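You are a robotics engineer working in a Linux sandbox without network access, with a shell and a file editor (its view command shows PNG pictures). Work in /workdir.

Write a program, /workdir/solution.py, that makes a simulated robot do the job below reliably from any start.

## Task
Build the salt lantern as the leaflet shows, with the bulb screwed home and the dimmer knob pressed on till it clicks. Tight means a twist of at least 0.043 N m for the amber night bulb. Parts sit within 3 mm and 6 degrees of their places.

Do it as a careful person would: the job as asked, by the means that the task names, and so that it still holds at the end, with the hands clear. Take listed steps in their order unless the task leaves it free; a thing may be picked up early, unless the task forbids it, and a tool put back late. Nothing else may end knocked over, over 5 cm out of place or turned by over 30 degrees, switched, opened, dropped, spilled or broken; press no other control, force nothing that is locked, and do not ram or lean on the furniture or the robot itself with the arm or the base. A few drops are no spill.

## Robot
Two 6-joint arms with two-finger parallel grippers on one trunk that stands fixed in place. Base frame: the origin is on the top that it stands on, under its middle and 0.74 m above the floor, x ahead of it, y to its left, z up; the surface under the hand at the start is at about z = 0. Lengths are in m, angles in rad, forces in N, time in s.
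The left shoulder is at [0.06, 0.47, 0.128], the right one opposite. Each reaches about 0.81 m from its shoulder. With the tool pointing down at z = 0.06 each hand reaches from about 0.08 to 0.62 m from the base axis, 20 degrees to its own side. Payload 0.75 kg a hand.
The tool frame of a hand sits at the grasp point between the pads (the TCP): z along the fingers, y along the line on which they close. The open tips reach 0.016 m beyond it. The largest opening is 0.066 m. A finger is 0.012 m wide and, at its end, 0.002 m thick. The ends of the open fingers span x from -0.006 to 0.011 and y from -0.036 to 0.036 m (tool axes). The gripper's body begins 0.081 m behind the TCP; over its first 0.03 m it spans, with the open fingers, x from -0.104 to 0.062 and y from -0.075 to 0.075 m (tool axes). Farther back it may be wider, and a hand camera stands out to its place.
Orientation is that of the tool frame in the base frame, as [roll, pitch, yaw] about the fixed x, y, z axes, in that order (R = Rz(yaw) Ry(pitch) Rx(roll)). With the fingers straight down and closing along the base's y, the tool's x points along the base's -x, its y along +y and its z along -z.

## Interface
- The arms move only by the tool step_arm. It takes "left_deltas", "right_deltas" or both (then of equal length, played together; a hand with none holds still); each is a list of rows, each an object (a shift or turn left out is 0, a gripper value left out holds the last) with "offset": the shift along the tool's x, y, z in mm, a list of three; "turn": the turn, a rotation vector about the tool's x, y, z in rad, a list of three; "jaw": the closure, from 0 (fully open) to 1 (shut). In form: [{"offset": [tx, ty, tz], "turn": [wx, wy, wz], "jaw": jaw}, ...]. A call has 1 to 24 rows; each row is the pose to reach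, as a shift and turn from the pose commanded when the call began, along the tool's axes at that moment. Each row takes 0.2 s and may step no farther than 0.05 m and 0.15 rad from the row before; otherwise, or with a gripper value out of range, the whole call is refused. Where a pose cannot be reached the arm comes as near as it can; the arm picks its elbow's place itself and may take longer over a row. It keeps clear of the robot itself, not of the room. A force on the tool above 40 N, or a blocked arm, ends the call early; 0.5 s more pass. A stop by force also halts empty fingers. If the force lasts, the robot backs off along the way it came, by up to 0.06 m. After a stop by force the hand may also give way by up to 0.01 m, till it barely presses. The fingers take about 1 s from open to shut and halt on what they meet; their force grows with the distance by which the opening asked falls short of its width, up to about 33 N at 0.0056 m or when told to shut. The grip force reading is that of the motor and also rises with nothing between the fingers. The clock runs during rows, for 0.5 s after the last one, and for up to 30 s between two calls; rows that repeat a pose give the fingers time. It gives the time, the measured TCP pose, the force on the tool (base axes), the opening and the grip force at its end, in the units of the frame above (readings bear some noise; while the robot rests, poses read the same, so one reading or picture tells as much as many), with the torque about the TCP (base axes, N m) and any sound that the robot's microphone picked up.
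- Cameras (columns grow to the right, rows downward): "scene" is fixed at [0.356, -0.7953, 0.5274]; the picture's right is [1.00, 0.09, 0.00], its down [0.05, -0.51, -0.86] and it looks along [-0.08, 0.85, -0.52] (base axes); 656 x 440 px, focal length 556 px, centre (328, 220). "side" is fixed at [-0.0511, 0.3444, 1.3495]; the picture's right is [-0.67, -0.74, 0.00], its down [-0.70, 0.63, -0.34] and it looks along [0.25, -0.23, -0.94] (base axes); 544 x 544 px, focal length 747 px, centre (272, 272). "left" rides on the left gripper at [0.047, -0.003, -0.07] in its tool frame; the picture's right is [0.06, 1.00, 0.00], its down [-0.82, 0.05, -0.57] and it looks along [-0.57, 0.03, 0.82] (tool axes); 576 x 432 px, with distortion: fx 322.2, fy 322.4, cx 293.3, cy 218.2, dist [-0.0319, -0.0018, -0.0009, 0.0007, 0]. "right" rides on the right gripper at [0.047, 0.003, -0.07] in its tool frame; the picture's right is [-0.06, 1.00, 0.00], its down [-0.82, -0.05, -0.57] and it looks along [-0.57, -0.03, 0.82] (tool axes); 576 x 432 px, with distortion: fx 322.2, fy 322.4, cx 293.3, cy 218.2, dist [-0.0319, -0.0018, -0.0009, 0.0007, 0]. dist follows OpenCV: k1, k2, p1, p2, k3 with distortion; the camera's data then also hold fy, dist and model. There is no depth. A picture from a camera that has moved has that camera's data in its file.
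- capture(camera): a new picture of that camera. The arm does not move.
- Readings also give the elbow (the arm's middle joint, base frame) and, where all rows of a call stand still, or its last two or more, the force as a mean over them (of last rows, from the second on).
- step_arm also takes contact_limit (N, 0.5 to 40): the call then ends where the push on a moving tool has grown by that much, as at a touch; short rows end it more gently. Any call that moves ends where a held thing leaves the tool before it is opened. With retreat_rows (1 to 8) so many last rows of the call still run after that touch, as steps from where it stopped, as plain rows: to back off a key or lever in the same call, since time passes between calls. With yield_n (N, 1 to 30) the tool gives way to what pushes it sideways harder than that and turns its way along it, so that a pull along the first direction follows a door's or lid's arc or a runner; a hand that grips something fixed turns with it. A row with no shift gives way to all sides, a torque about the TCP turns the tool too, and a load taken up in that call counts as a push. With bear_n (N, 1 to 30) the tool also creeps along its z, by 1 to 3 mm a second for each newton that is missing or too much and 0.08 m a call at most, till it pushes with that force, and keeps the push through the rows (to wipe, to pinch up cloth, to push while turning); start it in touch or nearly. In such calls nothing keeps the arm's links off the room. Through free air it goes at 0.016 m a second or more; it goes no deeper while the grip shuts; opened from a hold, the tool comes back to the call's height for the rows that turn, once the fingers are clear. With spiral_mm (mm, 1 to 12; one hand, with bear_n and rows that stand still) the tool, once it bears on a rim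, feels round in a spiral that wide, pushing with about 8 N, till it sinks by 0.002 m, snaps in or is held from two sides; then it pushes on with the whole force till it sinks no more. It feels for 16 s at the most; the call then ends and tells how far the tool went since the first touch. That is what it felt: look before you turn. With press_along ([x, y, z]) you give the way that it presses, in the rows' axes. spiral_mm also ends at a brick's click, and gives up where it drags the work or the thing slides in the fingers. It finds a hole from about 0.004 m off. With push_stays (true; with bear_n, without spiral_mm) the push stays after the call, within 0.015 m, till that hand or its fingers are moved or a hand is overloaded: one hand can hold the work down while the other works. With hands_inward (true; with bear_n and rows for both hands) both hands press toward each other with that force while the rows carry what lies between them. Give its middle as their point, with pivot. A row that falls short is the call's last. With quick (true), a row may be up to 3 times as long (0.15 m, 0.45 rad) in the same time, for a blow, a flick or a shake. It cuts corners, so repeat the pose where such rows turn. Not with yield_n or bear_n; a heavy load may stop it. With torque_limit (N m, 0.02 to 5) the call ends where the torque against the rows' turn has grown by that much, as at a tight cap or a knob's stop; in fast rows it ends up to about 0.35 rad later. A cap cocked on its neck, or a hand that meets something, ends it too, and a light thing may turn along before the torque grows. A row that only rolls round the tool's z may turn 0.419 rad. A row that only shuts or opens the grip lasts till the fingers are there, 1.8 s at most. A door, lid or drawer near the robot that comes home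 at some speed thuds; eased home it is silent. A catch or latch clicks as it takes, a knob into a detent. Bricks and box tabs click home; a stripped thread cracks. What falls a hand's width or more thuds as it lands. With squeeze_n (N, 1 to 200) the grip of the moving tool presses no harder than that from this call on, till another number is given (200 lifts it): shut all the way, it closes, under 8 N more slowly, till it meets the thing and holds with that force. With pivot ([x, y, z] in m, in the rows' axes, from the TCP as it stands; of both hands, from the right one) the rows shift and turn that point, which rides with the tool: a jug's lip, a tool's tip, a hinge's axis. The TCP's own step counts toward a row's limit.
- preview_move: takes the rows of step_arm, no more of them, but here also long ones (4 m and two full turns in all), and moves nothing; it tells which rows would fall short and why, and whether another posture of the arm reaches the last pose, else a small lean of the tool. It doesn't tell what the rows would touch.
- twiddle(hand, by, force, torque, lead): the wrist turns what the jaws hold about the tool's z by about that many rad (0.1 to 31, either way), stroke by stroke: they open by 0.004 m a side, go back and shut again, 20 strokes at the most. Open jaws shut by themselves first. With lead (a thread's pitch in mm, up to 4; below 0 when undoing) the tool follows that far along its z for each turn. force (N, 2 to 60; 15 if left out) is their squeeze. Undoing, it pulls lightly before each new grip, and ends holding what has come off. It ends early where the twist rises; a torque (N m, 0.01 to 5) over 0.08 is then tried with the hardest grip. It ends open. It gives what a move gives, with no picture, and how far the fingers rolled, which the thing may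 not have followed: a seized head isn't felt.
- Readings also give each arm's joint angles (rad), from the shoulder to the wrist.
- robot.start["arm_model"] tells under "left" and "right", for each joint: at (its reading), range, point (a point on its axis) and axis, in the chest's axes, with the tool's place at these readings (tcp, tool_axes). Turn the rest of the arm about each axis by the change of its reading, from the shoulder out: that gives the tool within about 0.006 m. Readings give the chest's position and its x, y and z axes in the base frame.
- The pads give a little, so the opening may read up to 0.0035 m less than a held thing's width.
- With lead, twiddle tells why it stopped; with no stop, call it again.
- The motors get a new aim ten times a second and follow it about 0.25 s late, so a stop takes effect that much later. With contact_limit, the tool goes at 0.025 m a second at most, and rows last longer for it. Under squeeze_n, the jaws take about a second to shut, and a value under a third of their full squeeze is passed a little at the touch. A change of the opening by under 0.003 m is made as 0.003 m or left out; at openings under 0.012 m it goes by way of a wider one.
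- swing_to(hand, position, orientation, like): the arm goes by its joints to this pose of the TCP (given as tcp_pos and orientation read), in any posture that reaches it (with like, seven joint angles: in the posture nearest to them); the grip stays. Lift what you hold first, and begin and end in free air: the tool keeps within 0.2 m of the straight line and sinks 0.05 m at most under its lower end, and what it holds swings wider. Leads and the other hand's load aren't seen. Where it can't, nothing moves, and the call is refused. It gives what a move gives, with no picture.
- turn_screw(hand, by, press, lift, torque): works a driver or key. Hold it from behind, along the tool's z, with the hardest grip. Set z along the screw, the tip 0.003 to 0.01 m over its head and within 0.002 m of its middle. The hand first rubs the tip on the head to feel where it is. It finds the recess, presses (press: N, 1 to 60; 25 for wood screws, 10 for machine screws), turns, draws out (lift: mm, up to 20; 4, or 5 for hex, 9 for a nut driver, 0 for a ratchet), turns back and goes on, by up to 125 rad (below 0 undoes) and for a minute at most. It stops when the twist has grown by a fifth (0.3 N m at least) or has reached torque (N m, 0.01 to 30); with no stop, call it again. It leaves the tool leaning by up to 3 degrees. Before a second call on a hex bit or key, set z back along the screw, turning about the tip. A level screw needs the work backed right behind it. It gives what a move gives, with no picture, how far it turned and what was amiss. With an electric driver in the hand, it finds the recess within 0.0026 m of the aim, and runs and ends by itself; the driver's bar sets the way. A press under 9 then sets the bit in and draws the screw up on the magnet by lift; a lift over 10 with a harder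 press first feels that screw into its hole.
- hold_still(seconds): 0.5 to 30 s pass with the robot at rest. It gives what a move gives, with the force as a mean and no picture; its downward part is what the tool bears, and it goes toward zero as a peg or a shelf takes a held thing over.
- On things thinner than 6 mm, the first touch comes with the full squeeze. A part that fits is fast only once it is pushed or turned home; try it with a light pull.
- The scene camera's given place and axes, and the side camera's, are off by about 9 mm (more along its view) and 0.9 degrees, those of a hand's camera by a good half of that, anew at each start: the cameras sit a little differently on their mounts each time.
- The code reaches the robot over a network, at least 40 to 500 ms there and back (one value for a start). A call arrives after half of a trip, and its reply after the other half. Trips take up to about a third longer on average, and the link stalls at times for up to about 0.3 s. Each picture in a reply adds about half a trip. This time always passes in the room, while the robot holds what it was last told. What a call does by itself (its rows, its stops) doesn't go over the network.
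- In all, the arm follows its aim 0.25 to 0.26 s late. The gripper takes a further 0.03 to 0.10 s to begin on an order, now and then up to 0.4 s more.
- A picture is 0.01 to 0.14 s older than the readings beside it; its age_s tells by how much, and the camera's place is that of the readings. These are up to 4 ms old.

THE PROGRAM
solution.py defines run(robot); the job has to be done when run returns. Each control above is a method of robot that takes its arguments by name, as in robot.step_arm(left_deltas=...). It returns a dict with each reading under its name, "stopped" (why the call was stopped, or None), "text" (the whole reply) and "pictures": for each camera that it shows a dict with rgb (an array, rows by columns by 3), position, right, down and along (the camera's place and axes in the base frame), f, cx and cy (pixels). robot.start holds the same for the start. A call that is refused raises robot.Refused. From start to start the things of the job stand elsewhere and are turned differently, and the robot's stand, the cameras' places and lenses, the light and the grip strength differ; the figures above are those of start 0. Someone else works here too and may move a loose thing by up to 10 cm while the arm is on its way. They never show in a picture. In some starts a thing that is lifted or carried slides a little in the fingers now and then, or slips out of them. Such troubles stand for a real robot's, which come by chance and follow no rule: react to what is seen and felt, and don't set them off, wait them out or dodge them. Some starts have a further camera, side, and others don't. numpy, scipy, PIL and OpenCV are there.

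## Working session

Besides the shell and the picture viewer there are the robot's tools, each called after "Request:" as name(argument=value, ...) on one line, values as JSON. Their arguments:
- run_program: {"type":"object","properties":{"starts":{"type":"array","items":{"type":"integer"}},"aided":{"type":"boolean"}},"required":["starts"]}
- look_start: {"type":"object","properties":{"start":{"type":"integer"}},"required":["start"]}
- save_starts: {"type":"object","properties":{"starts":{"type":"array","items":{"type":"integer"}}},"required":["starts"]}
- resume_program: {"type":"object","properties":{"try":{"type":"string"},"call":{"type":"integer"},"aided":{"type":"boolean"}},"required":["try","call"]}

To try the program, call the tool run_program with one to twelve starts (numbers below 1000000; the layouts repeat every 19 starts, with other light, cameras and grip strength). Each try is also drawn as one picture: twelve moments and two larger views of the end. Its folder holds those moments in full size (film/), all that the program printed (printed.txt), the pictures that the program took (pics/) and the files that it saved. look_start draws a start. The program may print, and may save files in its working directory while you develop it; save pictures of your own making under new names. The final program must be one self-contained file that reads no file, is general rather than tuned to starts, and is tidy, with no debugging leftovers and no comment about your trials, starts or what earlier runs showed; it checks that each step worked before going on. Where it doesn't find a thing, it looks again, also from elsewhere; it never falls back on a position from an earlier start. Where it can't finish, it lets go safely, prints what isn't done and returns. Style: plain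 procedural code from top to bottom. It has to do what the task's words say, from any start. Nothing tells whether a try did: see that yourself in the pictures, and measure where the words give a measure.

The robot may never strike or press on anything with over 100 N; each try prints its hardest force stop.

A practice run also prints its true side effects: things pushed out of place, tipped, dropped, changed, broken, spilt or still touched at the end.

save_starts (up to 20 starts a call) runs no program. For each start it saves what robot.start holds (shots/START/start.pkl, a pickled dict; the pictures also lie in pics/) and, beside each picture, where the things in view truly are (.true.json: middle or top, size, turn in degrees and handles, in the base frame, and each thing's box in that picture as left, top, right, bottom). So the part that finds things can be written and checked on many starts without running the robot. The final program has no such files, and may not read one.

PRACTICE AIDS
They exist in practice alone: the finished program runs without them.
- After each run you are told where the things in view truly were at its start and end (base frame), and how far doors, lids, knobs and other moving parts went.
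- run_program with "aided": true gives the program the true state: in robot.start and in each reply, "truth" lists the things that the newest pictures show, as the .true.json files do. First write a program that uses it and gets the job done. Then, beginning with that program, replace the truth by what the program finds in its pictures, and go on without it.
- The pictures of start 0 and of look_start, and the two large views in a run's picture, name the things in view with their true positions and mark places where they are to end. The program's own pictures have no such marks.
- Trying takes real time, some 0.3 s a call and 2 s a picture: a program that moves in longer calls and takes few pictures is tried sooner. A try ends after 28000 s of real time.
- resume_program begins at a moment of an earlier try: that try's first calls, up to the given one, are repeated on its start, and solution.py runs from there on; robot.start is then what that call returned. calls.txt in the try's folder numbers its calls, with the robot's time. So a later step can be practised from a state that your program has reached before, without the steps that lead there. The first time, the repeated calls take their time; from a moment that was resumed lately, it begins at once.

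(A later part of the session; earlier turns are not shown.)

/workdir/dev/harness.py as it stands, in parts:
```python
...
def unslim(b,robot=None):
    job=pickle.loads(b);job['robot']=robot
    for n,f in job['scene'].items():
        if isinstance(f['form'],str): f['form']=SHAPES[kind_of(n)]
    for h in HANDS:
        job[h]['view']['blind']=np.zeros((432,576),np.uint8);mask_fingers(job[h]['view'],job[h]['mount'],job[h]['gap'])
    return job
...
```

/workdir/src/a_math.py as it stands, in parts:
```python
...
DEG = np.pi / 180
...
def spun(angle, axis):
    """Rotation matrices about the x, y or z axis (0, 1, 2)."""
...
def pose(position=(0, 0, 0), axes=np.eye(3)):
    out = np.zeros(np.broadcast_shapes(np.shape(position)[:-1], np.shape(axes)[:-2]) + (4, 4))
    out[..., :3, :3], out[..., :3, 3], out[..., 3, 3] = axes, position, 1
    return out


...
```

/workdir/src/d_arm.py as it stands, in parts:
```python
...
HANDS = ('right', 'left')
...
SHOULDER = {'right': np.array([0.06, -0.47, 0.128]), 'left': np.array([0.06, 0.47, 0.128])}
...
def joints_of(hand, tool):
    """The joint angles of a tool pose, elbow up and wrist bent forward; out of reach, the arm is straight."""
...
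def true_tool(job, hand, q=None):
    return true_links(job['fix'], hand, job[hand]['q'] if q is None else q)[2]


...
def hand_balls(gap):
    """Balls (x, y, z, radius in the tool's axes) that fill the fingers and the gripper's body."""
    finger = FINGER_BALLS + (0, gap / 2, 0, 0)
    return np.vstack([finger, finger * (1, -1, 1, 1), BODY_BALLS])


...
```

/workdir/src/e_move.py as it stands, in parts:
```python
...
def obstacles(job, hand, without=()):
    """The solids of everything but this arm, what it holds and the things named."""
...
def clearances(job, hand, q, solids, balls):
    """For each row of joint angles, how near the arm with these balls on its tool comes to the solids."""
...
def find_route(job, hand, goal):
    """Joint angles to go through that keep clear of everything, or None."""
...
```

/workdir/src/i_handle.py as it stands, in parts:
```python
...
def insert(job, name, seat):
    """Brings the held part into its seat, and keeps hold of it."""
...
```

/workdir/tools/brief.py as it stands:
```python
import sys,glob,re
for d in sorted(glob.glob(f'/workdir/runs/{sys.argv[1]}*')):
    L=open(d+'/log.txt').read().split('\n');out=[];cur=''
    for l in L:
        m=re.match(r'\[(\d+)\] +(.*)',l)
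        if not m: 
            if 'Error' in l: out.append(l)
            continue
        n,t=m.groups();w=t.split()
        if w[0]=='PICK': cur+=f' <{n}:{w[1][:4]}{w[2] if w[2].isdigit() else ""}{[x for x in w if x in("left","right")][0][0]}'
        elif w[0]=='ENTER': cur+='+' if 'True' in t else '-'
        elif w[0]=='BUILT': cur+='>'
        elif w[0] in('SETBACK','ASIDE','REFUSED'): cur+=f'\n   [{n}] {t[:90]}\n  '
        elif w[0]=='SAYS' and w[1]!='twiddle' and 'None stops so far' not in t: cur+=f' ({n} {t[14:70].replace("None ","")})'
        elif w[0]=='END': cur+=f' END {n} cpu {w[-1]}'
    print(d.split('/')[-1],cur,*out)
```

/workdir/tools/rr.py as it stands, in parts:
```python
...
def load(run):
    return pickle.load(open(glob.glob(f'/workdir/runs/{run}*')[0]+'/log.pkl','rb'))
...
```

```bash
cd /workdir && python3 tools/brief.py 023 | grep -v "^  $" | grep -v "out of reach" | cut -c1-330; cat > /tmp/t.py <<'E'
import sys;sys.path.insert(0,'/workdir/tools')
from t_loose import *
for run,lab in(('023_start36',-1),('023_start30',2)):
    marks=pickle.load(open(f'runs/{run}/marks.pkl','rb'));steps=[k for k in marks if k.startswith('step')];n,b=marks[steps[lab]];job=unslim(b)
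    print(run,n,job['scene']['sides']['at'][1,3])
    for hand in HANDS:
        side=np.sign(SHOULDER[hand][1]);goal=joints_of(hand,pose((0.32,0.45*side,0.27),spun(170*DEG,1)))
        balls=hand_balls(job[hand]['gap']);print(hand,job[hand]['q'].round(2).tolist(),true_tool(job,hand)[:3,3]*1e3,clearances(job,hand,np.array([job[hand]['q'],goal]),obstacles(job,hand),balls)*1e3,find_route(job,hand,goal) is not None)
E
python3 /tmp/t.py
```

```text
023_start29  <38:knobr-+> (94 heard: snap) <95:reflr+> <131:bulbr <146:bulbl+>
   [195] SETBACK tightening the bulb the bulb is not screwed home
   (197 stopped in row 8 (left hand): the arm was blocked; the c) <215:post1r+> <249:post2r+> <284:post0r+> <314:post3r+> <346:tile2l+++
   [406] SETBACK tile the tile has swung in the fingers
  ++-+++
   [494] SETBACK tile the tile does not go in
  +-
   [523] SETBACK tile the tile has swung in the fingers
  + (535 stopped in row 9 (left hand): the force on the tool chan)+ (548 stopped in row 9 (left hand): the force on the tool chan)+ (565 stopped in row 7 (left hand): the force on the tool chan)+ (578 stopped in row 9 (left hand): the force on the tool chan)+ (591 stopped in row 9 (left hand): the force on the tool chan)+ (608 s
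   [612] SETBACK tile the tile does not go in
  + (625 stopped in row 9 (left hand): the force on the tool chan)
   [629] SETBACK tile the tile has swung in the fingers
   <634:tile2r <650:tile2l+++ (703 stopped in row 9 (left hand): the force on the tool chan)+ (720 stopped in row 7 (left hand): the force on the tool chan)+ (737 stopped in row 8 (left hand): the force on the tool chan)
   [741] SETBACK tile the tile has swung in the fingers
  + (756 stopped in row 9 (left hand): the force on the tool chan)
   [760] SETBACK tile the tile has swung in the fingers
   <764:tile2r <780:tile2l++++++
   [886] SETBACK tile the tile does not go in
  +
   [908] SETBACK tile the tile has swung in the fingers
   [908] ASIDE tile 2
   END 917 cpu 126.91
023_start30  <43:knobr+>
   (85 heard: snap) <86:reflr+> <118:bulbl <132:bulbr+>
   [176] SETBACK tightening the bulb the bulb is not screwed home
   <194:post1r+> <226:post0r+> <256:post3r+> <289:post2r+> <319:tile0r+> <356:tile1l+> <388:tile2l+> <423:tile3l+> <458:roofl+> <490:domer+> END 530 cpu 95.55
023_start31  <60:knobr+> (107 heard: snap) <108:reflr+> <141:bulbr <156:bulbl+> <212:post2l+> <242:post0r+> <275:post3r+> <305:post1r+> <336:tile0l+> <371:tile1l+> <406:tile2l+> <440:tile3l+> <471:roofl+> <499:domer+> END 532 cpu 98.03
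023_start33  <34:knobr+> (83 heard: snap) <84:reflr+> <118:bulbr <132:bulbl+> <183:post2l+> <214:post3r+> <245:post1r+> <274:post0r+> <307:tile0l+> <344:tile3l+> <384:tile1l+> <416:tile2l+> <448:roofl+> <479:domer+> END 512 cpu 84.75
023_start34  <31:knobr+> (76 heard: snap) <77:reflr+> <110:bulbr <126:bulbl+> <178:post1r+> <211:post2r+> <241:post3r+> <272:post0r+> <303:tile2l+> <340:tile3l+> <372:tile0l+> <402:tile1l+> <433:roofl+> <468:domer+> END 501 cpu 77.62
023_start35  <38:knobr+> (82 heard: snap) <83:reflr+> <117:bulbr <130:bulbl <147:bulbr+> <195:post3r+> <225:post1r+> <255:post2r+> <283:post0r+> <312:tile0r+> <347:tile1l+> <382:tile3l (393 stopped in row 6 (left hand): the held thing left the to)
   [393] SETBACK tile the tile slipped out of the fingers
   <400:tile3l+> <430:tile2l+> <465:roofl+> <499:domer+> END 536 cpu 94.38
023_start36  <32:knobr-+> (85 heard: snap) <86:reflr+> <118:bulbr <132:bulbl <150:bulbr+>
   END 183 cpu 49.01
023_start41  <36:knobl+> (81 heard: snap) <82:refll+> <115:bulbr <129:bulbl+> <181:post2l+> <214:post1l+> <247:post0r+> <278:post3r+> <313:tile3l+> <345:tile0l+> <375:tile1l+> <404:tile2l+> <440:roofl+> <468:domer+> END 498 cpu 77.40
023_start42  <41:knobr+> (85 heard: snap) <86:reflr+> <117:bulbr <131:bulbl+> <188:post2r+> <221:post3r+> <251:post1r+> <283:post0r+> <313:tile0r+> <347:tile3l+> <382:tile1l+> <419:tile2l+> <449:roofl-+> <491:domer+> END 524 cpu 84.45
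023_start43  <31:knobr-+> (80 heard: snap) <81:reflr+> <111:bulbr <126:bulbl+>
   [176] SETBACK tightening the bulb the bulb is not screwed home
   <198:post1r+> <231:post3r+> <264:post0r+> <295:post2r+> <324:tile1r+> <361:tile0l+> <396:tile3l+> <427:tile2l+> <457:roofl+> <487:domer+> END 519 cpu 78.36
023_start36 178 -0.05399999999999949
right [0.96, 0.61, 0.94, -0.01, 1.62, -0.13] [356.2 -48.5 147.2] [ 23.  198.6] True
left [-1.44, 0.29, 1.91, 1.51, 0.79, -0.18] [274.8  12.4 128.4] [19.7 47. ] False
023_start30 72 -0.011999999999999456
right [1.27, 0.56, 1.26, -0.04, 1.36, -0.04] [211.7   2.1  81.5] [ 14.8 196.3] True
left [-1.68, -0.11, 2.17, 0.83, 0.76, -1.08] [125.2  93.2 139.4] [26.7 89. ] False
```

```bash
cd /workdir && ls && wc -l src/*.py && cat src/e_move.py
```

```text
dev
pics
runs
shots
solution.py
src
start0
tools
v
    92 src/a_math.py
   376 src/b_edges.py
   115 src/c_parts.py
   161 src/d_arm.py
   264 src/e_move.py
   362 src/f_see.py
   208 src/g_find.py
   144 src/g_hunt.py
   270 src/h_grip.py
   306 src/i_handle.py
   223 src/j_steps.py
  2521 total
# ---------------------------------------------------------------- moving
# Friction makes each joint rest short of its aim. An arm keeps its 'aim' (what the motors were told) and the 'lags'
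# that it has met lately: reading less aim, in one row after going back and in one after going forth.

USUAL_LAGS = np.array([[3.5, 24.0, 14.0, 2.0, 3.0, 2.5], [-3.5, 4.0, -1.0, -2.0, -3.0, -2.5]]) * 1e-3
STIFFNESS = np.array([100.0, 330.0, 250.0, 40.0, 80.0, 40.0])


def read_tool(reply, hand):
    return pose(reply[hand + '_tcp_pos'], Rotation.from_euler('xyz', reply[hand + '_orientation']).as_matrix())


def listen(job, reply):
    job['clicked'] |= 'snap' in reply['text']
    return reply


def take_in(job, reply):
    job['reply'] = reply
    listen(job, reply)
    for hand in HANDS:
        job[hand]['q'] = joints_of(hand, read_tool(reply, hand))
        job[hand]['gap'] = reply[hand + '_finger_gap']
    place_arms(job)
    return reply


def lose_aim(job, hand):
    """After a call that ended by itself, the motors' aim is only roughly known."""
    job[hand].update(aim=job[hand]['q'], lags=USUAL_LAGS.copy(), lost=True)


def renew_aim(job, hand):
    """Makes the motors' aim known again, in free air."""
    arm = job[hand]
    tool = links_of(hand, arm['q'])[2]
    lose_aim(job, hand)
    take_in(job, job['robot'].swing_to(hand=hand, position=tool[:3, 3].tolist(), like=job['reply'][hand + '_joint angles'],
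                                       orientation=Rotation.from_matrix(tool[:3, :3]).as_euler('xyz').tolist()))
    arm['lost'] = False


def load_of(job, hand):
    return next((name for name, f in job['scene'].items() if f['parent'] == hand and f['form'] is not None), None)


def held_part(job):
    return load_of(job, 'left') or load_of(job, 'right')


def forget(job, name):
    job['last seen'][name] = world_of(job['scene'], name)
    del job['scene'][name]


def check_load(job, hand):
    name = load_of(job, hand)
    if name and job[hand]['gap'] < job['scene'][name]['width'] - 0.007:
        forget(job, name)
        raise Setback(f'the {kind_of(name)} slipped out of the fingers')


def send(job, hand, aims, jaw=None, **options):
    """Plays joint aims as rows. Tells whether all of them ran."""
    arm = job[hand]
    for first in range(0, len(aims), 24):
        part = np.array(aims[first:first + 24])
        steps = inv(links_of(hand, arm['aim'])[2]) @ links_of(hand, part)[2]
        rows = [{'offset': (s[:3, 3] / MM).tolist(), 'turn': rotvec(s[:3, :3]).tolist()} for s in steps]
        if jaw is not None:
            rows[0]['jaw'] = float(jaw)
        reply = take_in(job, job['robot'].step_arm(**{hand + '_deltas': rows}, **options))
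        arm['aim'] = part[-1]
        if reply['stopped']:
            lose_aim(job, hand)
        for each in HANDS:
            check_load(job, each)
        if reply['stopped']:
            return False
    return True


def in_steps(hand, start, end, stride):
    """Joint angles from start to end, so close that the tool goes at most stride a step."""
    tools = links_of(hand, np.linspace(start, end, 9))[2]
    moves = np.linalg.norm(np.diff(tools[:, :3, 3], axis=0), axis=1).max()
    turns = np.linalg.norm(rotvec(np.swapaxes(tools[:-1, :3, :3], 1, 2) @ tools[1:, :3, :3]), axis=1).max()
    return np.linspace(start, end, int(8 * max(moves / stride, turns / min(0.115, 5 * stride))) + 2)[1:]


def glide(job, hand, goals, stride=0.03, rest=1, free=True, **options):
    """Goes through these readings, making up for the joints' friction. In free air it learns the lags at the end."""
    arm = job[hand]
    at, aims, way, lag = arm['q'], [arm['aim']], np.zeros(6), arm['q'] - arm['aim']
    for goal in goals:
        moves = np.abs(goal - at) > 0.8e-3
        way = np.where(moves, np.sign(goal - at), way)
        lag = np.where(moves, np.where(way > 0, arm['lags'][1], arm['lags'][0]), lag)
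        bend = np.clip((min(at[2], goal[2]) - 0.3) / 0.6, 0.35, 1)
        steps = in_steps(hand, at, goal, min(stride, 0.03 * bend)) - lag
        aims += list(in_steps(hand, aims[-1], steps[0], 0.045)) + list(steps[1:])
        at = goal
    last = aims.pop()
    if len(aims) > 1 and np.abs(aims[1] - aims[0]).max() > 0.02:
        aims[1:1] = [aims[0] + part * (aims[1] - aims[0]) for part in (0.15, 0.5)]
    if np.abs(last - aims[-1]).max() > 0.02:
        aims += [last + part * (aims[-1] - last) for part in (0.4, 0.12)]
    done = send(job, hand, aims[1:] + [last] * (1 + rest), **options)
    if done and free:
        if np.abs(arm['q'] - arm['aim']).max() > 0.08:
            lose_aim(job, hand)
            return False
        arm['lags'] += 0.55 * (arm['q'] - arm['aim'] - arm['lags']) * np.array([way < 0, way > 0])
    return done


def slide(job, hand, target, stride=0.01, **options):
    """Takes the tool straight to a true pose."""
    start = true_tool(job, hand)
    count = int(np.linalg.norm(target[:3, 3] - start[:3, 3]) / 0.02) + 1
    goals = joints_to(job, hand, np.array([blend(start, target, (k + 1) / count) for k in range(count)]))
    return glide(job, hand, goals, stride, **options)


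def slopes_of(measure, q):
    return np.column_stack([(measure(q + 1e-5 * step) - measure(q)) / 1e-5 for step in np.eye(6)])


def steer(job, hand, target, tip, within=0.3 * MM, tries=5):
    """Swings the hand about its wrist, whose joints move finest, till the tip (a point in the tool's axes) is over
    where the target would put it, and the heading is the target's."""
    def error(q):
        tool = true_tool(job, hand, q)
        return np.r_[(apply(tool, tip) - apply(target, tip))[:2], 0.05 * rotvec(tool[:3, :3] @ target[:3, :3].T)[2]]

    for _ in range(tries):
        q = job[hand]['q']
        if np.linalg.norm(error(q)) < within:
            break
        slopes = slopes_of(error, q) * (0, 0, 0, 1, 1, 1)
        step = slopes.T @ np.linalg.solve(slopes @ slopes.T + 1e-4 * np.eye(3), error(q))
        glide(job, hand, [q - np.clip(step, -0.03, 0.03)])


def bear_down(job, hand, force, tip, rows=5):
    """Adds this much push, straight down at the tip, to what the arm exerts. It keeps the arm from pushing aside."""
    arm = job[hand]
    give = -force * slopes_of(lambda q: apply(true_tool(job, hand, q), tip), arm['q'])[2] / STIFFNESS
    return send(job, hand, [arm['aim'] + give * min(1, (k + 1) / rows) for k in range(rows + 2)])


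def set_jaw(job, hand, gap, **options):
    send(job, hand, [job[hand]['aim']] * 2, jaw=np.clip(1 - gap / WIDEST, 0, 1), **options)


# ---------------------------------------------------------------- keeping clear

def room_shape():
    return shape(solids=[block(0.3, 0, 3, 3, -1, 0), rod(0, 0, 0.05, 0, 0.05), block(-0.06, 0, 0.17, 0.09, 0, 0.6),
                         block(0.04, -0.47, 0.24, 0.21, 0, 0.025), block(0.04, 0.47, 0.24, 0.21, 0, 0.025),
                         block(1.2, 0, 1, 3, 0, 2)])


def sides_shape():
    """The wall to the left of the board and the space to be left alone on its right."""
    return shape(solids=[block(0.3, 1.13, 3, 1, 0, 2), block(0.3, -1.18, 3, 1, 0, 0.25)])


def obstacles(job, hand, without=()):
    """The solids of everything but this arm, what it holds and the things named."""
    scene, rows = job['scene'], []
    for name, f in scene.items():
        if f['form'] is not None and name not in without and kind_of(chain(scene, name)[-1]) != hand:
            T = world_of(scene, name)
            wider = 0.012 if kind_of(name) in HANDS else f.get('margin', 0.0)
            rows += [np.r_[apply(T, s[:3]), T[:3, :3].ravel(), s[3:6] + wider, s[6]] for s in f['form']['solids']]
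    return np.array(rows)


def depth_to(solids, points):
    """The distance from each point to the nearest solid."""
    axes = solids[:, 3:12].reshape(-1, 3, 3)
    local = np.abs((points @ axes.transpose(1, 0, 2).reshape(3, -1)).reshape(len(points), -1, 3)
                   - np.einsum('mi,mij->mj', solids[:, :3], axes))
    out = local - solids[:, 12:15]
    is_round = solids[:, 15] > 0
    out[:, is_round, 0] = np.hypot(local[:, is_round, 0], local[:, is_round, 1]) - solids[is_round, 12]
    out[:, is_round, 1] = -1
    return (np.sqrt((np.maximum(out, 0) ** 2).sum(2)) + np.minimum(out.max(2), 0)).min(1)


def part_balls(kind, at):
    solids = SHAPES[kind]['solids']
    low, high = (solids[:, :3] - solids[:, 3:6]).min(0), (solids[:, :3] + solids[:, 3:6]).max(0)
    points = np.column_stack(grid_of(*[np.linspace(a, b, int((b - a) / 0.03) + 2) for a, b in zip(low, high)]))
    return np.c_[apply(at, points), np.full(len(points), 0.004)]


def load_balls(job, hand):
    """Balls that cover what the hand holds, in the tool's axes."""
    name = load_of(job, hand)
    return part_balls(kind_of(name), job['scene'][name]['at']) if name else np.zeros((0, 4))


def clearances(job, hand, q, solids, balls):
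    """For each row of joint angles, how near the arm with these balls on its tool comes to the solids."""
    elbow, wrist, tool = true_links(job['fix'], hand, np.atleast_2d(q))
    crook = SHOULDER[hand] + spun(np.atleast_2d(q)[:, 0], 2) @ spun(np.atleast_2d(q)[:, 1], 1) @ (UPPER_ARM * UP)
    limbs = np.stack([wrist + part * (elbow - wrist) for part in np.linspace(0.15, 1, 6)] + [crook], 1)
    points = np.concatenate([apply(tool, balls[:, :3]), limbs], 1)
    radii = np.r_[balls[:, 3], np.full(7, 0.045)]
    return (depth_to(solids, points.reshape(-1, 3)).reshape(len(points), -1) - radii).min(1)


def find_route(job, hand, goal):
    """Joint angles to go through that keep clear of everything, or None."""
    start = job[hand]['q']
    solids = obstacles(job, hand)
    balls = np.vstack([hand_balls(job[hand]['gap']), load_balls(job, hand)])
    at_start, at_goal = clearances(job, hand, np.array([start, goal]), solids, balls)

    def is_free(a, b):
        steps = in_steps(hand, a, b, 0.015)
        tcp = links_of(hand, np.vstack([steps, start, goal]))[2][:, :3, 3]
        need = np.minimum(at_start + 0.25 * np.linalg.norm(tcp[:-2] - tcp[-2], axis=1),
                          at_goal + 0.25 * np.linalg.norm(tcp[:-2] - tcp[-1], axis=1))
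        need = np.minimum(need - 0.002, 0.025)
        return all((clearances(job, hand, steps[k::4], solids, balls) > need[k::4]).all()
                   for k in range(min(4, len(steps))))

    def raised(q):
        tool = true_tool(job, hand, q)
        inward = unit((SHOULDER[hand] - tool[:3, 3]) * (1, 1, 0))
        ups = [joints_to(job, hand, pose(rise * (UP + part * inward)) @ tool)
               for rise in (0.03, 0.07, 0.12, 0.18) for part in (0, 0.5, 1.2)]
        return [q] + [up for up in ups if np.isfinite(strain_of(up)) and is_free(q, up)]

    if is_free(start, goal):
        return [goal]
    pairs = [(a, b) for a in raised(start) for b in raised(goal)]
    pairs.sort(key=lambda p: np.abs(p[0] - start).sum() + np.abs(p[1] - goal).sum())
    for a, b in pairs[1:60]:
        if is_free(a, b):
            return [a, b, goal]
    for _ in range(200):
        a, b = pairs[job['dice'].integers(len(pairs))]
        via = (a + b) / 2 + job['dice'].normal((0, -0.3, 0, 0, 0, 0), 0.35)
        if np.isfinite(strain_of(via)) and is_free(a, via) and is_free(via, b):
            return [a, via, b, goal]
    return None


def travel(job, hand, goal, **options):
    """Goes round everything to these readings. Tells whether it got there."""
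    for _ in range(2):
        if job[hand]['lost']:
            renew_aim(job, hand)
        route = find_route(job, hand, goal)
        if route is None:
            return False
        job[hand]['lags'] = (job[hand]['lags'] + USUAL_LAGS) / 2
        if glide(job, hand, route, rest=2, **options):
            return True
    return False
```

```bash
cd /workdir && cat src/j_steps.py
```

```text
# ---------------------------------------------------------------- the steps

COUNT = {'knob': 1, 'reflector': 1, 'bulb': 1, 'post': 4, 'tile': 4, 'roof': 1, 'dome': 1}
TIP = np.array([0.0025, 0.0, 0.016])
TIGHT = 0.065
PITCH = 2.8


def open_seats(job, kind):
    return [k for k in range(COUNT[kind]) if (kind, k) not in job['built']]


def world_seats(job, kind, k):
    """A seat's equal poses in the world's axes, and the height from which a part is brought down to it."""
    seats, entry = seats_of(kind, k)
    return world_of(job['scene'], 'plinth') @ seats, entry + 0.012


def find_again(job, name):
    """Searches for a thing that is gone, beginning where it was last seen. It may have been moved, or have fallen."""
    if not is_lost(job, name):
        return True
    fallen = name not in job['scene']
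    last = (job['last seen'].get(name, job['scene']['board']['at']) if fallen else world_of(job['scene'], name))[:3, 3]
    if fallen or kind_of(name) in BOXES:
        return find_fallen(job, name, last) or (name in LOOSE and find_things(job, [name]))
    return find_things(job, [name], last) or (name in LOOSE and find_fallen(job, name, last))


def make_room(job, name):
    """Moves a loose part that lies close to this one to a free place; tells whether there was one."""
    def middle(part):
        return apply(world_of(job['scene'], part), SHAPES[kind_of(part)]['solids'][0, :3])

    near = [(np.linalg.norm(middle(other) - middle(name)), other) for other in LOOSE
            if other != name and is_known(job, other) and other not in job['built'].values()]
    for distance, other in sorted(near):
        ways = ways_to_take(job, other) if distance < 0.08 else []
        if ways:
            park(job, OTHER[ways[0][1]])
            pick_up(job, other, *ways[0][1:])
            lift(job, ways[0][1], 0.03)
            look(job, ways[0][1])
            set_aside(job, other)
            return True
    return False


def take_part(job, kind):
    """Takes up the next part: for the open seat that is hardest to reach, the one that suits it best."""
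    if kind == 'bulb' and kind in job['scene']:
        job['scene'][kind]['missing'] = True
    names = [name for name in PARTS if kind_of(name) == kind and name not in job['built'].values()]
    names = [name for name in names if find_again(job, name)]
    demand(names, f'the {kind} is not to be found')
    names = [name for name in names if job['scene'][name].get('fallen')] or names
    plans = [min([(*plan_grip(job, name, *world_seats(job, kind, k)), name, k) for name in names], key=lambda plan: plan[0])
             for k in open_seats(job, kind)]
    cost, hand, hold, name, k = max(plans, key=lambda plan: plan[0])
    if cost > 6:
        cost, hand, hold = min((cost, hand, hold), plan_relay(job, name, *world_seats(job, kind, k)), key=lambda plan: plan[0])
    if cost > 25 and make_room(job, name):
        raise Setback(f'another part lay in the way of the {kind}')
    if not hand:
        forget(job, name)
        raise Setback(f'the {kind} seems to lie where the hands cannot take it')
    park(job, OTHER[hand])
    pick_up(job, name, hand, hold)
    job['meant for'] = k
    lift(job, hand, 0.03)
    look(job, hand)
    return name


def seat_for(job, name):
    """The number and pose of an open seat that the held part can be brought to with the present grip, or None."""
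    kind = kind_of(name)
    if kind == 'bulb' and job['scene'][name]['at'][2, 2] > -np.cos(7 * DEG):
        return None
    options = [(*plan_seat(job, name, *world_seats(job, kind, k)), k) for k in open_seats(job, kind)]
    cost, i, k = min(options, key=lambda option: option[0] - 3 * (option[2] == job['meant for']))
    return (k, seats_of(kind, k)[0][i]) if cost < 8 else None


def turn_bulb(job, hand, angle):
    """Turns the bulb between the fingers by this angle at most; tells whether the twist rose."""
    reply = take_in(job, job['robot'].twiddle(hand=hand, by=angle, force=SQUEEZE['bulb'], torque=TIGHT,
                                              lead=PITCH * np.sign(angle)))
    lose_aim(job, hand)
    return 'twist' in str(reply['stopped'])


def off_home(job, name, seat):
    """How far a part that was let go is from its seat: sideways, above, and in lean."""
    off = six_of(inv(seat) @ job['scene'][name]['at'])
    return np.linalg.norm(off[:2]), off[2], np.linalg.norm(off[3:5])


def build_in(job, kind):
    """Brings one part of this kind to its seat. The bulb gets its first turn."""
    scene = job['scene']
    if held_part(job) and kind_of(held_part(job)) != kind:
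        set_aside(job, held_part(job))
    name = held_part(job) or take_part(job, kind)
    for _ in range(3):
        if not seat_for(job, name):
            hand_over(job, name, *world_seats(job, kind, job['meant for']))
    demand(seat_for(job, name), f'no grip was found that suits the {kind}')
    (k, seat), hand = seat_for(job, name), scene[name]['parent']
    insert(job, name, seat)
    if kind == 'bulb':
        park(job, OTHER[hand])
        turn_bulb(job, hand, 2 * np.pi)
    let_go(job, name, seat @ shift(z=0.005 * (kind == 'bulb')))
    job['built'][kind, k] = name
    look(job, hand, OTHER[hand])
    aside, above, lean = off_home(job, name, seat)
    unseen = scene[name]['missing'] or (kind == 'dome' and scene[name]['support'] < 0.7)
    if unseen or aside > 0.004 or above > (0.011 if kind == 'bulb' else 0.004) or lean > 6 * DEG:
        unbuild(job, name)
        raise Setback(f'the {kind} is not home')


def come_over(job, name, point, aims, costs, gap):
    """Brings the hand that suits best over a point of a part and looks at it; gives that hand and the best of the aims
    (tool poses from the point)."""
    tools, options = pose(apply(world_of(job['scene'], name), point)) @ aims, []
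    for hand in HANDS:
        totals = costs + reach_cost(job, hand, tools, 0.03) + 0.3 * np.abs(joints_to(job, hand, tools) - job[hand]['q']).sum(1)
        options.append((*cheapest_clear(job, hand, tools, totals, 0.03, fixed_obstacles(job, hand, name), hand_balls(gap)), hand))
    _, i, hand = min(options, key=lambda option: option[0])
    demand(i is not None and park(job, OTHER[hand]), f'the {name} is out of reach')
    set_jaw(job, hand, gap, squeeze_n=200)
    demand(travel(job, hand, joints_to(job, hand, shift(z=0.02 + gap / 2) @ tools[i])), f'there is no way to the {name}')
    try:
        eye_up(job, name, hand)
    except Setback:
        unbuild(job, name)
        raise
    return hand, aims[i]


def press_knob(job):
    """Presses the knob with the shut fingertips, ever harder, till it clicks."""
    tilts = np.repeat([0, -12, 12, -24, 24], len(ROUND)) * DEG
    aims = np.tile(ROUND, (5, 1, 1)) @ pose(axes=DOWN @ spun(tilts, 1)) @ pose(-TIP)
    hand, aim = come_over(job, 'knob', 0.016 * UP, aims, 8 * tilts ** 2, 0.0)
    target = pose(apply(world_of(job['scene'], 'knob'), 0.016 * UP)) @ aim
    slide(job, hand, shift(z=0.004) @ target, 0.004)
    steer(job, hand, target, TIP)
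    slide(job, hand, shift(z=-0.002) @ target, 0.0015, free=False)
    for _ in range(8):
        if job['clicked'] or job['reply'][hand + '_force'][2] > 31 or not bear_down(job, hand, 5, TIP):
            break
    lift(job, hand, 0.03)
    demand(job['clicked'], 'the knob did not click')


def tighten_bulb(job):
    """Screws the bulb down till the twist has risen twice running, and looks whether it is home. If it jammed before,
    it is first turned back."""
    scene, seat = job['scene'], seats_of('bulb')[0][0]
    aims = ROUND @ pose(PAD[2] * UP, DOWN)
    rolls = [np.abs(joints_to(job, hand, world_of(scene, 'bulb') @ aims)[:, 5]) for hand in HANDS]
    hand, aim = come_over(job, 'bulb', 0.041 * UP, aims, 0.5 * np.minimum(*rolls), OPENING['bulb'])
    axis = world_of(scene, 'plinth') @ shift(z=scene['bulb']['at'][2, 3] + 0.041)
    target = pose(axis[:3, 3]) @ aim
    slide(job, hand, shift(z=0.01) @ target, 0.005)
    slide(job, hand, target, 0.003)
    steer(job, hand, target, PAD * UP, 0.5 * MM)
    if job['jammed']:
        turn_bulb(job, hand, -3.0)
    risen = any(turn_bulb(job, hand, 12.0) and turn_bulb(job, hand, 3.0) for _ in range(3))
    put(job, 'bulb', seat, doubt_of(0.5, 3, 0.5, 0), 'plinth', doubt_of(0.3, 0.3, 0.3, 0))
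    draw_back(job, hand, OPENING['bulb'], 0.04)
    go_to_look(job, OTHER[hand], apply(world_of(scene, 'bulb'), np.outer((0.015, 0.04, 0.06), UP)), (0.2, 0.25), np.array([30, 40]) * DEG)
    eye_up(job, 'bulb', OTHER[hand], hand)
    job['tight'] = risen and off_home(job, 'bulb', seat)[1] < 0.002
    job['jammed'] = risen and not job['tight']
    demand(job['tight'], 'the bulb is not screwed home')


def whats_left(job):
    """The steps that are not done, in the leaflet's order."""
    steps = []
    for kind in COUNT:
        steps += [kind] * len(open_seats(job, kind))
        steps += ['pressing the knob'] * (kind == 'knob' and not job['clicked'])
        steps += ['tightening the bulb'] * (kind == 'bulb' and not job['tight'])
    return steps


def do_step(job, step):
    demand(find_again(job, 'plinth'), 'the plinth is not to be found')
    if step == 'pressing the knob':
        press_knob(job)
    elif step == 'tightening the bulb':
        tighten_bulb(job)
    else:
        build_in(job, step)


def attempt(job, action, *arguments):
    """Tells whether an action went through."""
    try:
        action(job, *arguments)
    except (Setback, job['robot'].Refused) as setback:
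        print(f'Setback: {setback}.')
        return False
    return True


def run(robot):
    job = new_job(robot)
    setbacks = 0 if attempt(job, survey) else np.inf
    while whats_left(job) and setbacks < 9:
        setbacks = 0 if attempt(job, do_step, whats_left(job)[0]) else setbacks + 1
        held = held_part(job)
        if held and (setbacks == 9 or (setbacks % 3 == 0 and kind_of(held) != 'tile')):
            attempt(job, set_aside, held)
    for hand in HANDS:
        attempt(job, park, hand)
    print('Not done: ' + ', '.join(whats_left(job)) + '.' if whats_left(job) else 'The lantern is built.')
```

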